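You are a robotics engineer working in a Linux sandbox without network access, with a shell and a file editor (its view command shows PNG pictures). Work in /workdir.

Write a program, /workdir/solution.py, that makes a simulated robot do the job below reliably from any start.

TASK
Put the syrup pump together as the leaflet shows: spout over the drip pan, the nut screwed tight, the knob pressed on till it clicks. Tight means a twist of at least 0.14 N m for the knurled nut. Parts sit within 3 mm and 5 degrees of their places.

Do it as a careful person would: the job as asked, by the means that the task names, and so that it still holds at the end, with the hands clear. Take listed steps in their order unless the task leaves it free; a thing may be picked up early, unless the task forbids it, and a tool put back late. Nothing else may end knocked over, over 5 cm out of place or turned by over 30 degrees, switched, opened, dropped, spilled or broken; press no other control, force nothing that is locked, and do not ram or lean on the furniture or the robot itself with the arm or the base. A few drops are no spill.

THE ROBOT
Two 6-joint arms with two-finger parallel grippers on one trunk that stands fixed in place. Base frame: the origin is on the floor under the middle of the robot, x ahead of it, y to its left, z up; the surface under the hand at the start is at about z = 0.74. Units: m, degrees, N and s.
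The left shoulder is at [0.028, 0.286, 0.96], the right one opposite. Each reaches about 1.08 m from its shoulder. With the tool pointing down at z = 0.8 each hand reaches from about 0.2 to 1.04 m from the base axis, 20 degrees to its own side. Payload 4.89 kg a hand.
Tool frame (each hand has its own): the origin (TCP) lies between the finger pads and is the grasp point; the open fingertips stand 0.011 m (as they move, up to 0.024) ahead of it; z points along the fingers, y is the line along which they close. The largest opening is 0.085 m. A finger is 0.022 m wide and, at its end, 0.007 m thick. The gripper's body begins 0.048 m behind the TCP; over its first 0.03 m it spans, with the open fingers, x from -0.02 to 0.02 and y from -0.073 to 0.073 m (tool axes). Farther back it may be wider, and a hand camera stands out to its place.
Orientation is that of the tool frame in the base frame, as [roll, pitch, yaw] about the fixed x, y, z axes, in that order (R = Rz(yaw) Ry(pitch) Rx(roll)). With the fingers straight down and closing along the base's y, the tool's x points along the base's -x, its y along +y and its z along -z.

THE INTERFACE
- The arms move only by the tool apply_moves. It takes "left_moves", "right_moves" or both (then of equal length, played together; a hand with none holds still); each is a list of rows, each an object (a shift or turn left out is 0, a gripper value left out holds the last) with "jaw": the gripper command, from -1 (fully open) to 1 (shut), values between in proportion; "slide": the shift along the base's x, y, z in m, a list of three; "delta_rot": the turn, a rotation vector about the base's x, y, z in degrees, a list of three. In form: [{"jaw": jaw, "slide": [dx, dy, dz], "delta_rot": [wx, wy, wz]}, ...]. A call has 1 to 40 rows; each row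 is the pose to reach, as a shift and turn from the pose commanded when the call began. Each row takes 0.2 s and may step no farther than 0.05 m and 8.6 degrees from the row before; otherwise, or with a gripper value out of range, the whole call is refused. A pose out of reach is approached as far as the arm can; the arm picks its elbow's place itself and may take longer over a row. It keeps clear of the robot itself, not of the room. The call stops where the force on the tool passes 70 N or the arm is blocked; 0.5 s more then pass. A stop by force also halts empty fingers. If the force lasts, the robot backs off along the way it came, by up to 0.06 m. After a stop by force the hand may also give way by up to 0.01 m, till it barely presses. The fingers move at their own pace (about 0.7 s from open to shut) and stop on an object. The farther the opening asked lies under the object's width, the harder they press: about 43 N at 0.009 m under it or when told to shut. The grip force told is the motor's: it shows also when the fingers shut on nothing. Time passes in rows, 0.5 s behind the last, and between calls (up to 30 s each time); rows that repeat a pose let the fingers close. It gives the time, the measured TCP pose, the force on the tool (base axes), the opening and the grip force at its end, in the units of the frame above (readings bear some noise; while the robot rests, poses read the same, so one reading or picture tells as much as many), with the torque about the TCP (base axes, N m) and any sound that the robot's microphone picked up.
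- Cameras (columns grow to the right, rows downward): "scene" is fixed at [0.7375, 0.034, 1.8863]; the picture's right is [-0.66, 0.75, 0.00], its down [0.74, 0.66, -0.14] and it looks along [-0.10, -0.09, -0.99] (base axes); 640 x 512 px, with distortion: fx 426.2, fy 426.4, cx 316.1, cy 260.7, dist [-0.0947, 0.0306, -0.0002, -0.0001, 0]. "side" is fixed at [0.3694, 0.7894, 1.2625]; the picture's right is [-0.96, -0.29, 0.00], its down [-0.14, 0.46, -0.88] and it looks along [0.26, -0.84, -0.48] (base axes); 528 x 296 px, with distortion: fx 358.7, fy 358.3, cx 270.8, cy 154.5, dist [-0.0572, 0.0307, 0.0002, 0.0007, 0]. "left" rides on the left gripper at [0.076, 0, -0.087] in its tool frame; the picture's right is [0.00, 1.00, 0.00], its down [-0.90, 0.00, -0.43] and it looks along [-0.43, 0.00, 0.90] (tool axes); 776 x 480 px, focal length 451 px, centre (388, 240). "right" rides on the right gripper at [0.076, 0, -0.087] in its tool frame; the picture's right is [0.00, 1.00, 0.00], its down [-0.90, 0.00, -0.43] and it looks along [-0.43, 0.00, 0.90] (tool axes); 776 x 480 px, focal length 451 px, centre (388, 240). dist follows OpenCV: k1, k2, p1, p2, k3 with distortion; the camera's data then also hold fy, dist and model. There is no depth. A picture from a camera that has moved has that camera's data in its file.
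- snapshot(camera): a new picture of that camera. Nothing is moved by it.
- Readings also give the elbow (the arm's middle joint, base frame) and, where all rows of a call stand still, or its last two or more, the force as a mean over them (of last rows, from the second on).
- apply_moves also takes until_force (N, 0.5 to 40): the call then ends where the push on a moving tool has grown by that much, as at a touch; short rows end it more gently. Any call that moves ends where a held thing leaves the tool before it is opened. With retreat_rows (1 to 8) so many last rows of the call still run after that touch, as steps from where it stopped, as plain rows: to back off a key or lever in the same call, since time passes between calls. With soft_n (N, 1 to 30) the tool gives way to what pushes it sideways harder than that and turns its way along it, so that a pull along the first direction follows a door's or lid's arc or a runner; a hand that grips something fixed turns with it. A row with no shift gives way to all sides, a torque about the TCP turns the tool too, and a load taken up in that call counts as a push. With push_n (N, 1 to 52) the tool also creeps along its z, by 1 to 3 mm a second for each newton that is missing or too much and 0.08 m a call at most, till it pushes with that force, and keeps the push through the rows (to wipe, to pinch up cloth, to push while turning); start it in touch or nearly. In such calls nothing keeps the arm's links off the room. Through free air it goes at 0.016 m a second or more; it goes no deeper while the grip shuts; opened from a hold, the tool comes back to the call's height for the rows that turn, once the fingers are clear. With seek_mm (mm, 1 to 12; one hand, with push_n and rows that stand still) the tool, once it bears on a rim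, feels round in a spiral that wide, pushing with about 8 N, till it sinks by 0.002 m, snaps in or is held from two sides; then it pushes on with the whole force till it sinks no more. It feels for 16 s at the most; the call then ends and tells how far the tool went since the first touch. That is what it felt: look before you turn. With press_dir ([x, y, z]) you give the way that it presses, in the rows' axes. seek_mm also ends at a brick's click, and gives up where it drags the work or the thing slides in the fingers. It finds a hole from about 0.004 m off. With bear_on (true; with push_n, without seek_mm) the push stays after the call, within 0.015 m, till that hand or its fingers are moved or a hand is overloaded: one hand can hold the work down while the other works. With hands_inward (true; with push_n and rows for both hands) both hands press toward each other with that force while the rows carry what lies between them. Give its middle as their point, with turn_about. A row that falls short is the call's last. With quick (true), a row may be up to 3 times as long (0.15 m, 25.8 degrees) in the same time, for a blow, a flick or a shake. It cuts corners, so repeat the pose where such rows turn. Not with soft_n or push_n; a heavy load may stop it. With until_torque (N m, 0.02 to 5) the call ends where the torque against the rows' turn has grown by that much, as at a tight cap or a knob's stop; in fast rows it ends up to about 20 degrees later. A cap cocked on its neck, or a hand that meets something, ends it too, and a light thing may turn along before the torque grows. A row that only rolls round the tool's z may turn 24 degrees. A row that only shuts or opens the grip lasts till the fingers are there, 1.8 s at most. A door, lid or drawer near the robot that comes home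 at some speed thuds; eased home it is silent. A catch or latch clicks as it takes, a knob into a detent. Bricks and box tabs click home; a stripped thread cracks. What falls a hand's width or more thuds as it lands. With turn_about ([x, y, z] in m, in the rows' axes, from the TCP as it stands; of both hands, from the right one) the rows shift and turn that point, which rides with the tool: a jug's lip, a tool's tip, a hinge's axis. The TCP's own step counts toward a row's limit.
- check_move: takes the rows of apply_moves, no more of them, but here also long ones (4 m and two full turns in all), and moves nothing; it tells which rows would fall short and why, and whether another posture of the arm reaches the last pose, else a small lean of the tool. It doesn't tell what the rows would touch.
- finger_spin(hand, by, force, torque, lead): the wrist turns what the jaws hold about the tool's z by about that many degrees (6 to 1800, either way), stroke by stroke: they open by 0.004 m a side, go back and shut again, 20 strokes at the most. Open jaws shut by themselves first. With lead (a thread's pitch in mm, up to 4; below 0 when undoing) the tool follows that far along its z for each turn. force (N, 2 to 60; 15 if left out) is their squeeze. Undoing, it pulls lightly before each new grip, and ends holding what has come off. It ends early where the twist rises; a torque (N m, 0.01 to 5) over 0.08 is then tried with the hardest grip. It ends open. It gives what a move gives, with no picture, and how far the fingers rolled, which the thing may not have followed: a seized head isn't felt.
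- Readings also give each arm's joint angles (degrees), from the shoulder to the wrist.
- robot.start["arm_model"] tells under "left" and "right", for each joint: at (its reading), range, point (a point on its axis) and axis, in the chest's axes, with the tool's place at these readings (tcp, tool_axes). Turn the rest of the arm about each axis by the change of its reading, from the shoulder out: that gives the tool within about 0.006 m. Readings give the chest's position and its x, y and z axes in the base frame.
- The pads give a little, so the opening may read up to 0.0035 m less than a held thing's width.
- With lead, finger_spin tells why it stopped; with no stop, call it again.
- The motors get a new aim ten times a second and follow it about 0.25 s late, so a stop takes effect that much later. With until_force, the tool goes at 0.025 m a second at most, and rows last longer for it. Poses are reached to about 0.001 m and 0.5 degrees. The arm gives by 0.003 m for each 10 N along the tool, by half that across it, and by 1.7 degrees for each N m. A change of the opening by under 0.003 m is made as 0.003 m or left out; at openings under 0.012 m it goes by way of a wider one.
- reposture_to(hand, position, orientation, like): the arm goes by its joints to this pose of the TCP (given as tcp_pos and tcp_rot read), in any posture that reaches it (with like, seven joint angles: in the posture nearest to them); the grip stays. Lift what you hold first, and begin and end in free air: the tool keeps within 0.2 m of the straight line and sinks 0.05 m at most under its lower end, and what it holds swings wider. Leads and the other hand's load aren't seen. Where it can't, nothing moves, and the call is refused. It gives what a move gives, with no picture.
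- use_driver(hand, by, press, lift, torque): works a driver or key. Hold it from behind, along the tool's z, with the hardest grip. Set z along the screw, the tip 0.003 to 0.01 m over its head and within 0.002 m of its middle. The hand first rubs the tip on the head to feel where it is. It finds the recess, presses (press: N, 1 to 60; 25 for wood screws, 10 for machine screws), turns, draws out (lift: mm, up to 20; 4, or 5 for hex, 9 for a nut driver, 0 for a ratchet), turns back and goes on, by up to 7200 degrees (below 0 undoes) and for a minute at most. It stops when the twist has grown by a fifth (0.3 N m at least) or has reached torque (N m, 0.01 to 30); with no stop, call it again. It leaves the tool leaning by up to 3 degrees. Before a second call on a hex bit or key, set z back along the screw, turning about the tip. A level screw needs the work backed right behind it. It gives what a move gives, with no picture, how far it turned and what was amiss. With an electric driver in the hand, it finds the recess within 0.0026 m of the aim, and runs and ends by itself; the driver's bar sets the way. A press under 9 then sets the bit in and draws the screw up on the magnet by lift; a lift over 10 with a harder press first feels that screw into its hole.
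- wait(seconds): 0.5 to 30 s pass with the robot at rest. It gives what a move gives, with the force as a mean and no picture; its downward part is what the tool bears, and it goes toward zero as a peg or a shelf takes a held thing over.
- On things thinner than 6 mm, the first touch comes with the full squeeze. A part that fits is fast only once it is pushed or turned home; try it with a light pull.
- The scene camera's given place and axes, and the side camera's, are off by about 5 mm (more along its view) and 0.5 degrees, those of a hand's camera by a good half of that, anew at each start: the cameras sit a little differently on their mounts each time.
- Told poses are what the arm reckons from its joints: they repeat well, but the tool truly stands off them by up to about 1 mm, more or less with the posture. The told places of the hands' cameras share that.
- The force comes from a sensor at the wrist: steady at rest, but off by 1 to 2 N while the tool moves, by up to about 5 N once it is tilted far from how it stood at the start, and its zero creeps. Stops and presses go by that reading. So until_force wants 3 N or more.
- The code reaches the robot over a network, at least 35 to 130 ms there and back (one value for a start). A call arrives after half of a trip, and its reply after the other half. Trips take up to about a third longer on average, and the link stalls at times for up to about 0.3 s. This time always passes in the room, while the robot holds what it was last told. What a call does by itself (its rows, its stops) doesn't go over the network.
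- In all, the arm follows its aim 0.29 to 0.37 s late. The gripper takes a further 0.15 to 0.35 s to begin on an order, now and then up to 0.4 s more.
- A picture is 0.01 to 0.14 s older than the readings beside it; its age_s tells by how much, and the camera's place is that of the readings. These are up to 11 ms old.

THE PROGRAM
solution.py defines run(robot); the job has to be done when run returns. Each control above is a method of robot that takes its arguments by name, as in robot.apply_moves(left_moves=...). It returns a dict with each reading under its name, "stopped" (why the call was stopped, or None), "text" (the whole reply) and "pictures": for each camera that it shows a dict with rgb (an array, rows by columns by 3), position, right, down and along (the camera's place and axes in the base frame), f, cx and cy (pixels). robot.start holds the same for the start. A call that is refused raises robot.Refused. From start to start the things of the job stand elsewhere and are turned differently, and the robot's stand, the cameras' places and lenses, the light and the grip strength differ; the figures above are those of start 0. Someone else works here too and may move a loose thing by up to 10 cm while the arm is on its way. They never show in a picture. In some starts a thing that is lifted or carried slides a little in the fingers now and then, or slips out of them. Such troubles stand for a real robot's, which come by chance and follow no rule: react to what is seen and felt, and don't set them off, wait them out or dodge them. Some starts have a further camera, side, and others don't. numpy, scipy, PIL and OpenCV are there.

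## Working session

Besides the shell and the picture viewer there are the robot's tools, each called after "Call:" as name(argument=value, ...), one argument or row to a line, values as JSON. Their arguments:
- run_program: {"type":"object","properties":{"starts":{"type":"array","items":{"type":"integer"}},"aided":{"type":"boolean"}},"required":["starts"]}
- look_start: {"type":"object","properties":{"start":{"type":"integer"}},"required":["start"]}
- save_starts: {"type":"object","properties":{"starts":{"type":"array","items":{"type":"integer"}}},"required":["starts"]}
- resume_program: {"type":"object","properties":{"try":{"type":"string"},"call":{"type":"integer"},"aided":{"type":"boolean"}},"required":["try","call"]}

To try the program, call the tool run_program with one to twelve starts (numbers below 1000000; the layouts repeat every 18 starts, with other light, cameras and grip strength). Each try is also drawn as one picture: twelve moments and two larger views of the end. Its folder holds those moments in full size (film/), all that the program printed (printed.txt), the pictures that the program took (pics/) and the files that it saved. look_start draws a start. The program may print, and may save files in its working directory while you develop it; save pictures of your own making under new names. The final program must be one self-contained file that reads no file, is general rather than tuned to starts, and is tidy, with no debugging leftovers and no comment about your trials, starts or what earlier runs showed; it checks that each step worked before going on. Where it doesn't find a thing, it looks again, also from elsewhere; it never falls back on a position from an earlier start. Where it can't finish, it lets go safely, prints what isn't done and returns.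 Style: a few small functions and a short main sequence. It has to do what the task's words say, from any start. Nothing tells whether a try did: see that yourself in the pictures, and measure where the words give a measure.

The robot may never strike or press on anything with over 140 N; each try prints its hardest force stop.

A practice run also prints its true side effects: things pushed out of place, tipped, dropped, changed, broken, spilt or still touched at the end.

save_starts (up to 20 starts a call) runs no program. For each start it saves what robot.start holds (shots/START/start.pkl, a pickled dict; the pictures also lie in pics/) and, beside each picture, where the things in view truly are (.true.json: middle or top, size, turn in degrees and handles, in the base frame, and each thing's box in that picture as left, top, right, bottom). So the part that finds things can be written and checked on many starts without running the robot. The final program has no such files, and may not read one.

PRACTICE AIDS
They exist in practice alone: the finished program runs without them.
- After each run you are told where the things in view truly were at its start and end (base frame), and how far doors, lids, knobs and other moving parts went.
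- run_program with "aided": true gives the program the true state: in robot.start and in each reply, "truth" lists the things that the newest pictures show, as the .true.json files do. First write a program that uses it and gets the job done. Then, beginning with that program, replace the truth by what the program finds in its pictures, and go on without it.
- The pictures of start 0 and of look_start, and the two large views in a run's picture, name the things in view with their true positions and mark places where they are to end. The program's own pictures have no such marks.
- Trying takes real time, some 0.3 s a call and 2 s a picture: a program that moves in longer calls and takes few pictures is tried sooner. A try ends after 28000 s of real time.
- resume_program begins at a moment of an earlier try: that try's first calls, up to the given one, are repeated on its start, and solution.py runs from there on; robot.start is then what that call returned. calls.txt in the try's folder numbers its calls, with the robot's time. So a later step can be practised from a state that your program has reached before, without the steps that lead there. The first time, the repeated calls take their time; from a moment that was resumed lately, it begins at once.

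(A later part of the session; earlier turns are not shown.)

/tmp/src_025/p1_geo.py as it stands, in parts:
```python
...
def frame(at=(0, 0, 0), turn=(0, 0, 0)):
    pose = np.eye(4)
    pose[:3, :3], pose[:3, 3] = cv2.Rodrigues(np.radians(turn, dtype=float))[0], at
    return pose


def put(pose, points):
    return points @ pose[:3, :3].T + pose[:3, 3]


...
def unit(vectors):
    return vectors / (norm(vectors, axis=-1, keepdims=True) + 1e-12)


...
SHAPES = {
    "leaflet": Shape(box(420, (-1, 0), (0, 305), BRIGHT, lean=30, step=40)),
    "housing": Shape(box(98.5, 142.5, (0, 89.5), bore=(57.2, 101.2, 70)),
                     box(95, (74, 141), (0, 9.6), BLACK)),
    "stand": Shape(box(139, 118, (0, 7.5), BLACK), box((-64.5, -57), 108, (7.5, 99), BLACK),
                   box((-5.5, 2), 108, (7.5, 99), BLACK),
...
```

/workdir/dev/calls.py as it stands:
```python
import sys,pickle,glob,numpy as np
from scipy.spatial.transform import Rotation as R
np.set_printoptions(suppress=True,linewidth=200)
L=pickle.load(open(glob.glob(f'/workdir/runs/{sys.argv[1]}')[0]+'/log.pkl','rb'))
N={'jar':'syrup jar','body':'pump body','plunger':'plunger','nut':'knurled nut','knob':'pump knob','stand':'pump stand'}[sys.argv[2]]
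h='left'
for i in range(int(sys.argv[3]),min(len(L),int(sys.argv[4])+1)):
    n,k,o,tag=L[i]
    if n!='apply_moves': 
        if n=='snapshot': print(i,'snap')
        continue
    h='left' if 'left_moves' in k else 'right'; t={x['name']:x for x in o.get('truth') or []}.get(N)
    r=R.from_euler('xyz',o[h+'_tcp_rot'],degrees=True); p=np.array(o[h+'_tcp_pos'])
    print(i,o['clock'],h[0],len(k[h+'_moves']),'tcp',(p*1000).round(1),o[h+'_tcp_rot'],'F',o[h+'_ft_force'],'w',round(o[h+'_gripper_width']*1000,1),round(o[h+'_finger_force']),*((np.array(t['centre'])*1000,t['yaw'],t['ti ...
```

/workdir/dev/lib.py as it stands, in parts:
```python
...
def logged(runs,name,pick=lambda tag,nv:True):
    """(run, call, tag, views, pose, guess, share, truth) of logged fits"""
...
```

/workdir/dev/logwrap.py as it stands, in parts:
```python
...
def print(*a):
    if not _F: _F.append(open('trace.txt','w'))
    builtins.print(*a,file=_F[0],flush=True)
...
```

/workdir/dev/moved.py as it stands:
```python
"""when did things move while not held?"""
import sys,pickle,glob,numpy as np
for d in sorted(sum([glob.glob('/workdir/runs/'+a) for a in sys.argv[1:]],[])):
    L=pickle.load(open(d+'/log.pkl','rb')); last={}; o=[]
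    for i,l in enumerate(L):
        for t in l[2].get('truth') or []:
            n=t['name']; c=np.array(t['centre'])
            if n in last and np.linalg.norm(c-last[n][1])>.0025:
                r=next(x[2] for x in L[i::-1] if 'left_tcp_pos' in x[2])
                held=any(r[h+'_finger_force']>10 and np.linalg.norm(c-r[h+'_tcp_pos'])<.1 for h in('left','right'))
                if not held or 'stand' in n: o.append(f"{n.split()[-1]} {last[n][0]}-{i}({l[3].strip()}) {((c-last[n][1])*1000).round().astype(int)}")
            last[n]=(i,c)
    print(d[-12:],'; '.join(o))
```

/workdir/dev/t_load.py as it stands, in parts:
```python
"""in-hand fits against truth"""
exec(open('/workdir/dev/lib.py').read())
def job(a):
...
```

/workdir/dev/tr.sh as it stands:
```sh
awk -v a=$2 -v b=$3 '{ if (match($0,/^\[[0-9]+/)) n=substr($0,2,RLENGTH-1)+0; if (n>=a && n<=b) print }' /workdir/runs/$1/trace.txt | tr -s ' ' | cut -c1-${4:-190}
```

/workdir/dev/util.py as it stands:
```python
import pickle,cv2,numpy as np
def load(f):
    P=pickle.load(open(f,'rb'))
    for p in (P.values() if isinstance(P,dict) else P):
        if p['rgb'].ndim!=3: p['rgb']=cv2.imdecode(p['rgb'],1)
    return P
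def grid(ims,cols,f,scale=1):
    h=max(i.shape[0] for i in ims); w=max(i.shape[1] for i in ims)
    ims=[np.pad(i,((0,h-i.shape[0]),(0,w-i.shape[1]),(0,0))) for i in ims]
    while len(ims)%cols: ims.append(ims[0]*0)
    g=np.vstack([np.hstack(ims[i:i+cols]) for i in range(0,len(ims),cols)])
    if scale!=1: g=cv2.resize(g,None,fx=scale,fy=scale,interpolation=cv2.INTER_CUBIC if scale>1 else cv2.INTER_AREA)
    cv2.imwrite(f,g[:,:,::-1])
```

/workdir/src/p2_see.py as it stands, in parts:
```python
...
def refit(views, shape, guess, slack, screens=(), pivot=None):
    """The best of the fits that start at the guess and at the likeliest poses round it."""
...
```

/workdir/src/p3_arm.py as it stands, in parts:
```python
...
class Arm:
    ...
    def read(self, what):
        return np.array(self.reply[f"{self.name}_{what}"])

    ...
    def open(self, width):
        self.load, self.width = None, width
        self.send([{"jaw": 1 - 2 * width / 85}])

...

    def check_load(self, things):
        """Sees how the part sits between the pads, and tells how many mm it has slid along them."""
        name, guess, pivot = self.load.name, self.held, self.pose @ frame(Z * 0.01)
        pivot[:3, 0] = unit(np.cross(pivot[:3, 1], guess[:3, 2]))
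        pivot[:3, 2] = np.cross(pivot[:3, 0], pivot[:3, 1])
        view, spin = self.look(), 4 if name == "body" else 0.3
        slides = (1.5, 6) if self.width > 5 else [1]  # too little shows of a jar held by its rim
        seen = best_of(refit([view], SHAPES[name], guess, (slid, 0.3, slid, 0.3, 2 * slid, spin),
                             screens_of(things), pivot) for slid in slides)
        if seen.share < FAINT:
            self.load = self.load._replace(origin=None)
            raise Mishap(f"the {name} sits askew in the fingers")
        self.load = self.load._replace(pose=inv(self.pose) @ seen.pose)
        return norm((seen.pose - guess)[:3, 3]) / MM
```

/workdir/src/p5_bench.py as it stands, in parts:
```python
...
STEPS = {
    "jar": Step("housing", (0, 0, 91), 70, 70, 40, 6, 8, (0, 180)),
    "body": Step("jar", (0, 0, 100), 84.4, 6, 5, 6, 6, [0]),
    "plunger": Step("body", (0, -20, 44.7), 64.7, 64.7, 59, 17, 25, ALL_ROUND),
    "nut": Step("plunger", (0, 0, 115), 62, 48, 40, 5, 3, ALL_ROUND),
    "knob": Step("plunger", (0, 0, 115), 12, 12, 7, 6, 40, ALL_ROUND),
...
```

```bash
cd /workdir; sh dev/tr.sh 028_start89 405 416 140; python3 dev/calls.py 028_start89 nut 408 420 | cut -c1-160; sh dev/tr.sh 028_start72 26 470 135 | grep -E "jar|PLAN" | head -30; python3 dev/moved.py '028*72' | tr ';' '\n' | grep -E "stand|jar" | tr '\n' ';'
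```

```text
[407 930s] locate 9.6 sh 0.87 moved 0.1mm 0.0d nut [608.9 136.7 748.8] yaw -180.0 tilt 180.0 ERR [ 0.9 0.7 -0.2] yaw 125.0 tilt 180
[407 930s] PLAN nut ASIDE 7.1 left 37 [1. 2. 0.] lean 30 60
[415 ] STOPPED: stopped in row 4 (left hand): the force on the tool passed its limit at 70 N (the readings are from after the 
[415 955s] pre 6.3 sh 0.77 moved 0.7mm 0.1d nut [608.2 136.6 748.8] yaw -180.0 tilt 179.9 ERR [ 0.2 -0.4 -0.2] yaw 125.0 tilt 180
408 943.1 l 1 tcp [683.3 211.4 956.8] [-179.9, 0.3, 90.0] F [0.4, 0.4, -0.1] w 49.2 0 [608. 136. 749.] 125.0 180 in [-74. -75. 208.]  
409 945.3 l 7 tcp [589.6 170.3 820.9] [179.9, 29.8, 119.9] F [0.3, 0.0, 0.9] w 49.2 0 [608. 136. 749.] 125.0 180 in [ 2. -1. 82.]  
411 snap
412 948.1 l 1 tcp [591.7 165.9 810.8] [179.8, 30.1, 119.7] F [-0.5, 0.7, 1.6] w 49.2 0 [608. 136. 749.] 125.0 180 in [ 2. -1. 71.]  
413 951.5 l 13 tcp [604.2 143.9 768.6] [180.0, 29.7, 119.8] F [-0.6, 0.4, 1.0] w 49.2 0 [608. 136. 749.] 125.0 180 in [ 2. -1. 21.]  
414 953.5 l 1 tcp [604.1 144.  768.5] [-180.0, 29.7, 120.2] F [-0.4, 0.8, 1.3] w 37.6 42 [608. 137. 749.] 125.0 180 in [ 3. -0. 21.]  
415 954.9 l 11 tcp [603.7 143.2 776.9] [-180.0, 29.7, 120.2] F [-1.0, 0.5, 1.0] w 38.4 0 STOP 
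417 snap
418 961.8 l 20 tcp [574.2 184.1 866.7] [-179.9, -59.4, -150.0] F [3.8, 1.3, -2.3] w 37.2 42 [550. 170. 858.] -66.0 91 in [ 7. -0. 29.]  
419 962.7 l 1 tcp [574.4 184.1 867.7] [-179.8, -59.3, -150.1] F [3.3, 1.0, -2.3] w 37.2 42 [550. 170. 859.] -67.0 91 in [ 7.  0. 29.]  
420 967.5 l 20 tcp [574.1 183.7 788.5] [179.3, -59.6, -149.4] F [3.4, 1.0, -0.9] w 37.2 42 [550. 169. 780.] -65.0 91 in [ 7. -1. 29.]  
[29 96s] locate 12.4 sh 0.76 moved 0.5mm 0.3d jar [632.8 134.3 791.1] yaw -13.7 tilt 0.3 ERR [-0.2 -1.7 1.1] yaw -14.0 tilt 0
[29 96s] PLAN jar seat 0.5 left 56 [ 0. 0. 91.] lean 0 0
[38 121s] pre 9.9 sh 0.79 moved 1.3mm 0.2d jar [632.6 135.6 790.7] yaw -13.5 tilt 0.1 ERR [ 0.6 -0.4 -49.3] yaw -14.0 tilt 0
[40 122s] load 9.5 sh 0.79 moved 1.1mm 0.3d jar [632.1 135.7 839.3] yaw -13.5 tilt 0.1 ERR [ 0.1 -0.3 -0.7] yaw -14.0 tilt 0
[42 129s] PLAN DROPPED jar [619. -99. 929.]
[50 139s] inspect -0.5 sh 0.10 moved 2.7mm 0.3d jar [617.2 -21. 842.7] yaw 90.3 tilt 0.3 ERR [ -2.8 -16. -11.3] yaw -90.0 tilt 59
[50 139s] inspect ('jar',) -> inf
Trying again: the jar is nowhere to be seen
Trying again: the jar is nowhere to be seen
Trying again: the jar is nowhere to be seen
Trying again: the jar is nowhere to be seen
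[400 1686s] locate 6.5 sh 0.59 moved 1.4mm 0.5d jar [624.9 -9.5 803.6] yaw -89.9 tilt 29.7 ERR [ 4.9 -4.5 -50.4] yaw -90.0 tilt 59
[400 1686s] locate 4.5 sh 0.47 moved 2.2mm 0.5d jar [1111.5 -114.1 796.8] yaw -2.8 tilt 129.6 ERR [ 491.5 -109.1 -57.2] yaw -90.0 tilt 
[400 1686s] locate 4.5 sh 0.56 moved 0.1mm 0.2d jar [ 611.1 -189.2 803.5] yaw 111.1 tilt 89.7 ERR [ -8.9 -184.2 -50.5] yaw -90.0 tilt 5
[400 1686s] locate -4.9 sh 0.04 moved 4.6mm 1.0d jar [737.5 -7.3 915.2] yaw -1.0 tilt 0.4 ERR [117.5 -2.3 61.2] yaw -90.0 tilt 59
[400 1686s] locate 4.1 sh 0.62 moved 3.9mm 2.4d jar [ 613.6 -178.3 790.3] yaw 112.7 tilt 178.5 ERR [ -6.4 -173.3 -63.7] yaw -90.0 tilt 
[400 1686s] locate 3.9 sh 0.40 moved 0.1mm 0.0d jar [607.8 23.7 815.1] yaw 12.3 tilt 123.7 ERR [-12.2 28.7 -38.9] yaw -90.0 tilt 59
[400 1686s] locate 4.2 sh 0.45 moved 4.8mm 3.9d jar [1111.5 -127.4 796.9] yaw 171.8 tilt 129.7 ERR [ 491.5 -122.4 -57.1] yaw -90.0 tilt
[400 1686s] locate 5.6 sh 0.55 moved 3.6mm 1.0d jar [629.9 -9.2 800.7] yaw -89.7 tilt 28.3 ERR [ 9.9 -4.2 -53.3] yaw -90.0 tilt 59
[400 1686s] locate 5.4 sh 0.67 moved 0.3mm 0.1d jar [ 613.2 -189.5 795.8] yaw 111.4 tilt 90.5 ERR [ -6.8 -184.5 -58.2] yaw -90.0 tilt 5
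[400 1686s] locate 3.1 sh 0.44 moved 4.1mm 0.4d jar [662.1 -20.5 785.9] yaw -0.3 tilt 1.6 ERR [ 42.1 -15.5 -68.1] yaw -90.0 tilt 59
[400 1686s] locate 2.2 sh 0.44 moved 0.3mm 0.2d jar [ 611.2 -197.7 809. ] yaw -69.3 tilt 179.1 ERR [ -8.8 -192.7 -45. ] yaw -90.0 tilt 
[400 1686s] locate 3.8 sh 0.39 moved 0.1mm 0.0d jar [608.2 23.9 814.9] yaw 12.1 tilt 123.7 ERR [-11.8 28.9 -39.1] yaw -90.0 tilt 59
[400 1686s] locate 5.7 sh 0.54 moved 3.0mm 0.7d jar [624.1 -10.4 802.3] yaw 90.1 tilt 29.8 ERR [ 4.1 -5.4 -51.7] yaw -90.0 tilt 59
[400 1686s] locate 5.0 sh 0.48 moved 1.5mm 0.2d jar [1110.2 -113.9 798. ] yaw -1.6 tilt 129.6 ERR [ 490.2 -108.9 -56. ] yaw -90.0 tilt 
[400 1686s] locate 4.5 sh 0.57 moved 0.1mm 0.2d jar [ 611.3 -189.3 803.4] yaw -68.8 tilt 179.4 ERR [ -8.7 -184.3 -50.6] yaw -90.0 tilt 
[400 1686s] locate -3.4 sh 0.10 moved 5.8mm 3.2d jar [732.1 -6.6 915.4] yaw 2.8 tilt 1.6 ERR [112.1 -1.6 61.4] yaw -90.0 tilt 59
[400 1686s] locate 2.1 sh 0.42 moved 1.2mm 0.2d jar [ 614.1 -238.1 790.6] yaw 142.9 tilt 111.4 ERR [ -5.9 -233.1 -63.4] yaw -90.0 tilt 
[400 1686s] locate 3.7 sh 0.39 moved 0.1mm 0.1d jar [607.5 24.8 813.6] yaw 12.0 tilt 56.1 ERR [-12.5 29.8 -40.4] yaw -90.0 tilt 59
[400 1686s] locate 4.4 sh 0.46 moved 3.6mm 3.3d jar [1121.7 -106.7 788.5] yaw 11.6 tilt 127.4 ERR [ 501.7 -101.7 -65.5] yaw -90.0 tilt 
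/028_start72 jar 41-42(sight) [-18   6 -79]; leaflet 58-63(locate jar) [ 256 -153    0]; leaflet 63-63(locate jar) [-256  153    0]; leaflet 63-64(locate jar) [ 256 -153    0]; leaflet 64-64(locate jar) [-256  153    0]; leaflet 64-65(locate jar) [ 256 -153    0]; leaflet 65-65(locate jar) [-256  153    0]; leaflet 66-66(locate jar) [ 256 -153    0]; leaflet 66-67(locate jar) [-256  153    0]; leaflet 67-67(locate jar) [ 256 -153    0]; leaflet 67-68(locate jar) [-256  153    0]; leaflet 68-68(locate jar) [ 256 -153    0]; leaflet 68-83(locate jar) [-256  153    0]; leaflet 107-115(locate jar) [ 256 -153    0]; leaflet 115-115(locate jar) [-256  153    0]; leaflet 115-116(locate jar) [ 256 -153    0]; leaflet 116-116(locate jar) [-256  153    0]; leaflet 116-117(locate jar) [ 256 -153    0]; leaflet 117-117(locate jar) [-256  153    0]; leaflet 118-118(locate jar) [ 256 -153    0]; leaflet 118-119(locate jar) [-256  153    0]; leaflet 119-119(locate jar) [ 256 -153    0]; leaflet 119-120(locate jar) [-256  153    0]; leaflet 120-120(locate jar) [ 256 -153    0]; leaflet 120-128(locate jar) [-256  153    0]; leaflet 185-190(locate jar) [ 256 -153    0]; leaflet 190-190(locate jar) [-256  153    0]; leaflet 190-191(locate jar) [ 256 -153    0]; leaflet 191-191(locate jar) [-256  153    0]; leaflet 191-192(locate jar) [ 256 -153    0]; leaflet 192-192(locate jar) [-256  153    0]; leaflet 193-193(locate jar) [ 256 -153    0]; leaflet 193-194(locate jar) [-256  153    0]; leaflet 194-194(locate jar) [ 256 -153    0]; leaflet 194-195(locate jar) [-256  153    0]; leaflet 195-195(locate jar) [ 256 -153    0]; leaflet 195-209(locate jar) [-256  153    0]; leaflet 234-242(locate jar) [ 256 -153    0]; leaflet 242-242(locate jar) [-256  153    0]; leaflet 242-243(locate jar) [ 256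 -153    0]; leaflet 243-243(locate jar) [-256  153    0]; leaflet 243-244(locate jar) [ 256 -153    0]; leaflet 244-244(locate jar) [-256  153    0]; leaflet 245-245(locate jar) [ 256 -153    0]; leaflet 245-246(locate jar) [-256  153    0]; leaflet 246-246(locate jar) [ 256 -153    0]; leaflet 246-247(locate jar) [-256  153    0]; leaflet 247-247(locate jar) [ 256 -153    0]; leaflet 247-251(locate jar) [-256  153    0]; leaflet 297-309(locate jar) [ 256 -153    0]; leaflet 309-309(locate jar) [-256  153    0]; leaflet 309-310(locate jar) [ 256 -153    0]; leaflet 310-310(locate jar) [-256  153    0]; leaflet 310-311(locate jar) [ 256 -153    0]; leaflet 311-311(locate jar) [-256  153    0]; leaflet 312-312(locate jar) [ 256 -153    0]; leaflet 312-313(locate jar) [-256  153    0]; leaflet 313-313(locate jar) [ 256 -153    0]; leaflet 313-314(locate jar) [-256  153    0]; leaflet 314-314(locate jar) [ 256 -153    0]; leaflet 314-318(locate jar) [-256  153    0]; stand 473-474(sight) [  6 -18   0];
```

```bash
cd /workdir; sed -i "s/n=t\['name'\]; c=np.array(t\['centre'\])/n=t['name']; c=np.array(t['centre'])*(n!='leaflet')/" dev/moved.py; python3 - <<'EOF'
import pickle
L=pickle.load(open('/workdir/runs/028_start89/log.pkl','rb')); print(L[415][2]['stopped']); print(L[416][2]['left_gripper_width'],L[416][2]['left_finger_force'])
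EOF
python3 dev/calls.py 028_start89 nut 372 376 | cut -c1-160; sh dev/tr.sh 028_start76 262 452 140 | grep -vE "leaflet|stand|STOPPED.*sank"; sh dev/tr.sh 028_start81 396 452 150
```

```text
stopped in row 4 (left hand): the force on the tool passed its limit at 70 N (the readings are from after the stop); the commanded pose is now the measured one
0.0372 42.1
372 857.4 l 1 tcp [839.5  93.6 768. ] [-179.8, 29.7, 120.1] F [-0.2, 0.8, 1.4] w 36.9 42 [843.  86. 749.] 77.0 180 in [ 2. -1. 21.]  
373 860.4 l 11 tcp [839.4  93.2 817.6] [-179.8, 29.7, 120.1] F [-0.5, 0.7, 0.0] w 36.9 42 [843.  86. 799.] 77.0 180 in [ 2. -0. 20.]  
375 snap
376 864.6 l 18 tcp [745.8 132.6 791.7] [-154.2, 1.5, 153.3] F [1.1, 1.0, 0.6] w 0.0 22 [765. 117. 749.] 89.0 180 in [-23.  14.  41.] STOP 
[262 630s] load 4.1 sh 0.53 moved 5.3mm 1.2d plunger [ 722.7 -295.2 798.1] yaw 51.3 tilt 89.9 ERR [-1.3 0.8 -0.9] yaw 96.0 tilt 90
[269 642s] sight -0.9 sh 0.00 moved 0.0mm 0.0d body [787. 30.6 841.4] yaw 90.1 tilt 0.0 ERR [-1. 0.6 0.4] yaw -89.0 tilt 0
[272 646s] load 5.6 sh 0.64 moved 4.1mm 3.7d plunger [837. 30.4 983.7] yaw 60.2 tilt 3.9 ERR [ 0. -0.6 -0.3] yaw 167.0 tilt 2
[279 654s] load 5.3 sh 0.63 moved 5.5mm 3.6d plunger [836.5 28.9 966.9] yaw 60.0 tilt 3.8 ERR [-1.5 -2.1 -0.1] yaw 167.0 tilt 2
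[284 659s] load 5.4 sh 0.62 moved 5.9mm 4.0d plunger [838.8 32.6 967.3] yaw 60.0 tilt 4.1 ERR [-0.2 -0.4 -0.7] yaw 167.0 tilt 2
[289 664s] load 5.4 sh 0.62 moved 0.6mm 0.6d plunger [837.5 30.7 966.7] yaw 60.0 tilt 0.6 ERR [-0.5 -0.3 -0.3] yaw 167.0 tilt 2
[300 676s] press 17N steps 11 over floor 10.7 -> 5.7 side [ 0. -0.9] peak [1.1, 1.3, 12.4] end [ 1.3 -0.4 4.9 0.17 -0.13 0.03]
[301 lower ] SEEK ['the right tool went since the first touch: [0.0016, 0.0026, -0.0021]']
[302 696s] lower False [ 3.4 2.9 60.4]
[309 704s] sight -0.9 sh 0.00 moved 0.0mm 0.0d body [787. 30.6 841.4] yaw 90.1 tilt 0.0 ERR [-1. 0.6 0.4] yaw -89.0 tilt 0
[312 709s] load 4.3 sh 0.55 moved 12.3mm 7.4d plunger [834.1 27.6 987. ] yaw 60.0 tilt 7.3 ERR [-0.9 -2.4 -0. ] yaw 166.0 tilt 5
[319 716s] load 4.5 sh 0.55 moved 0.4mm 0.1d plunger [836.3 29.9 965.8] yaw 60.0 tilt 0.2 ERR [-1.7 -3.1 -0.2] yaw 166.0 tilt 2
[330 729s] press 17N steps 11 over floor 10.1 -> 5.9 side [ 0.3 -1.4] peak [0.2, 0.2, 13.0] end [ 0. 0. 4.9 0.12 -0.01 0.02]
[331 lower ] SEEK ['the right tool went since the first touch: [0.0022, -0.0007, -0.0022]']
[332 748s] lower False [ 2.1 -1.6 61.1]
[339 756s] sight -0.9 sh 0.00 moved 0.0mm 0.0d body [787. 30.6 841.4] yaw 90.1 tilt 0.0 ERR [-1. 0.6 0.4] yaw -89.0 tilt 0
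[342 761s] load 5.1 sh 0.61 moved 5.6mm 3.2d plunger [837.6 32.1 984.6] yaw 60.1 tilt 3.2 ERR [-0.4 0.1 -0.4] yaw 166.0 tilt 2
[349 769s] load 5.5 sh 0.63 moved 0.4mm 0.3d plunger [836.9 30.9 967.6] yaw 60.1 tilt 0.5 ERR [-0.1 -0.1 -0.4] yaw 166.0 tilt 1
[361 782s] press 17N steps 12 over floor 11.8 -> 5.7 side [ 0.2 -1.3] peak [1.1, 0.7, 13.1] end [ 0.6 0.7 5.9 0.27 -0.08 0.01]
[362 lower ] SEEK ['the right tool went since the first touch: [0.0004, -0.0011, -0.0018]']
[363 801s] lower True [-0. -1.9 53.8]
[414 855s] inspect 5.4 sh 0.48 moved 0.8mm 0.2d plunger [837.3 30.3 907.6] yaw 90.1 tilt 0.2 ERR [-13.7 -21.7 -43.4] yaw 170.0 tilt 30
[414 855s] inspect 9.1 sh 0.66 moved 1.1mm 0.5d body [787.8 30.1 841.4] yaw 89.6 tilt 0.0 ERR [-0.2 1.1 0.4] yaw -90.0 tilt 0
[414 855s] inspect ('plunger',) -> 9.6
[420 ] HEARD: thud
[435 902s] press 35N steps 8 over floor 13.6 -> -0.6 side [-0.2 0.1] peak [0.5, -0.3, -0.4] end [-0.8 0.4 0.1 -0.07 -0.14 0.01]
[443 914s] inspect 1.6 sh 0.41 moved 0.8mm 4.7d plunger [839.5 25.5 947.4] yaw 90.0 tilt 4.7 ERR [ 54.5 -313.5 197.4] yaw -51.0 tilt 90
[443 914s] inspect ('plunger',) -> inf
[451 937s] locate 9.1 sh 0.67 moved 0.1mm 0.2d plunger [785. 338.3 751.5] yaw -141.2 tilt 88.5 ERR [-0. -0.7 1.5] yaw -51.0 tilt 90
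[451 937s] locate 8.6 sh 0.82 moved 4.3mm 0.0d nut [928.2 488.2 748.8] yaw -0.0 tilt 0.0 ERR [ 0.2 -0.8 -0.2] yaw 55.0 tilt 0
[451 937s] PLAN plunger seat 5.6 left 12 [ -7. 0. 104.] lean 43 45
[397 906s] load 4.0 sh 0.67 moved 5.5mm 1.1d nut [555.5 262.9 802.5] yaw -159.2 tilt 88.7 ERR [ 0.5 -0.1 -5.5] yaw -60.0 tilt 90
[404 920s] sight 4.2 sh 0.51 moved 1.4mm 0.1d plunger [739.4 31.1 897.5] yaw 89.8 tilt 0.4 ERR [-0.6 1.1 -0.5] yaw 1.0 tilt 0
[407 925s] load 3.5 sh 0.65 moved 0.8mm 0.4d nut [739.3 31.2 984.1] yaw 29.9 tilt 0.6 ERR [ 4.3 2.2 -1.9] yaw 79.0 tilt 2
[414 933s] load 3.9 sh 0.68 moved 0.3mm 0.0d nut [739. 31.4 954.8] yaw 29.6 tilt 0.3 ERR [ 4. 2.4 -1.2] yaw 79.0 tilt 1
[422 941s] press 5N steps 8 over floor 11.7 -> 7.2 side [ 0.1 -1. ] peak [3.2, -0.8, 6.5] end [-0.3 -0.6 3.4 0.09 -0.07 0.04]
[423 lower ] SEEK ['the left tool went since the first touch: [-0.0005, 0.0004, -0.0002]']
[424 960s] lower False [-0.7 0.1 48.2]
[431 969s] sight 2.2 sh 0.43 moved 1.1mm 0.1d plunger [739.4 29.9 897.3] yaw 89.8 tilt 0.3 ERR [ 0.4 -0.1 -0.7] yaw 2.0 tilt 1
[434 974s] load 3.8 sh 0.66 moved 0.5mm 0.4d nut [739.4 29.9 983.5] yaw 29.9 tilt 0.3 ERR [ 4.4 2.9 -1.5] yaw 79.0 tilt 1
[441 981s] load 3.9 sh 0.68 moved 0.7mm 0.4d nut [739.2 30. 954. ] yaw 29.9 tilt 0.5 ERR [ 5.2 3. -2. ] yaw 79.0 tilt 0
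[449 990s] press 5N steps 8 over floor 11.1 -> 7.3 side [-0.9 1.1] peak [2.5, -1.0, 6.7] end [-0.3 0.1 2.9 0.05 -0.11 -0.01]
[450 lower ] SEEK ['the left tool went since the first touch: [0.0003, 0.0002, -0.0001]']
[451 1008s] lower False [-1.3 1.5 48.3]
```

```bash
cd /workdir; cat > dev/t_load2.py <<'EOF'
exec(open('/workdir/dev/lib.py').read())
def job(a):
    name,r=a; o=[]
    for run,c,tag,V,T,g,sh,tr in logged([r],name,lambda tag,nv:'check_load' in tag):
        if not tr or sh<.2 or (name=='jar' and abs((inv(g)@V[0].tool)[1,3])>.045): continue
        pivot=V[0].tool@frame(Z*.01); pivot[:3,0]=unit(np.cross(pivot[:3,1],g[:3,2])); pivot[:3,2]=np.cross(pivot[:3,0],pivot[:3,1])
        M=[refit(V,SHAPES[name],g,(s,.3,s,.3,2*s,4 if name=='body' else .3),(),pivot) for s in (1.5,6)]
        err=lambda T:norm(put(T,SHAPES[name].middle)-tr['centre'])*1000
        o.append((name,run,c,err(g),M[0].score,err(M[0].pose),M[1].score,err(M[1].pose)))
    return o
runs=[os.path.basename(d) for r in sys.argv[1:] for d in sorted(glob.glob('/workdir/runs/'+r))]
R=sum(Pool(2).map(job,[(n,r) for n in STEPS for r in runs],1),[]); pickle.dump(R,open('/tmp/load2.pkl','wb'))
E=np.array([r[3:] for r in R])
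for k in (0,.1,.2,.3,.5,.8,1.2,99):
    e=np.where(E[:,3]>E[:,1]+k,E[:,4],E[:,2]); print(k,len(e),e.mean().round(2),[(e>t).sum().item() for t in (2.5,3.5,5)])
for r in R:
    if r[6]>r[4] and abs(r[5]-r[7])>2: print(r[0],r[1][2:3]+r[1][-3:],r[2],np.round(r[3:],1),end='; ')
EOF
export OMP_NUM_THREADS=1 OPENBLAS_NUM_THREADS=1; time python3 dev/t_load2.py '02[4568]*'
```

```text
0 615 1.68 [85, 36, 19]
0.1 615 1.66 [78, 35, 19]
0.2 615 1.65 [77, 33, 19]
0.3 615 1.62 [78, 32, 18]
0.5 615 1.57 [70, 27, 13]
0.8 615 1.55 [67, 26, 12]
1.2 615 1.56 [69, 28, 12]
99 615 1.71 [75, 33, 16]
jar 6t87 69 [33.6  0.1 33.6  0.1 29.1]; body 5t57 127 [12.5 -0.4 11.   4.5  2.4]; body 5t62 100 [50.2 -2.3 51.   2.   4.7]; body 8t74 166 [1.5 3.5 1.9 3.6 4.7]; plunger 4t41 182 [4.6 4.6 4.5 5.9 0.5]; plunger 5t57 180 [15.8  2.4 14.7  6.3  2.1]; plunger 8t76 233 [15.2  0.2 15.3  5.7  2.2]; plunger 8t82 287 [0.5 2.5 1.1 2.8 6.4]; plunger 8t85 421 [21.6  1.5 20.9  2.  15.2]; plunger 8t85 444 [0.7 4.9 0.9 5.4 3.2]; plunger 8t88 305 [1.5 5.1 2.2 5.4 5.2]; plunger 8t88 314 [3.2 6.4 3.1 6.6 0.8]; nut 8t76 654 [1.8 3.8 2.2 4.1 5.1]; nut 8t81 397 [0.4 3.7 0.6 4.1 5.6]; nut 8t81 531 [0.7 3.5 0.7 3.9 6.1]; nut 8t81 540 [6.3 3.6 6.6 3.9 1.8]; nut 8t89 417 [8.4 0.3 4.3 5.8 0.6]; nut 8t89 442 [1.  3.4 0.6 4.2 6.8]; nut 8t89 452 [7.2 4.  7.2 4.1 2.1]; knob 5t63 324 [0.6 3.7 0.9 3.8 3.1]; knob 6t79 576 [2.6 1.5 3.  1.8 7.7]; knob 6t79 623 [2.  4.2 2.3 4.3 4.9]; knob 8t81 625 [1.3 3.6 0.7 3.9 2.8]; knob 8t81 656 [1.7 1.9 2.  2.3 6. ]; knob 8t88 501 [1.3 3.3 0.3 3.5 2.7]; 
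real	3m19.236s
user	6m26.162s
sys	0m3.102s
```

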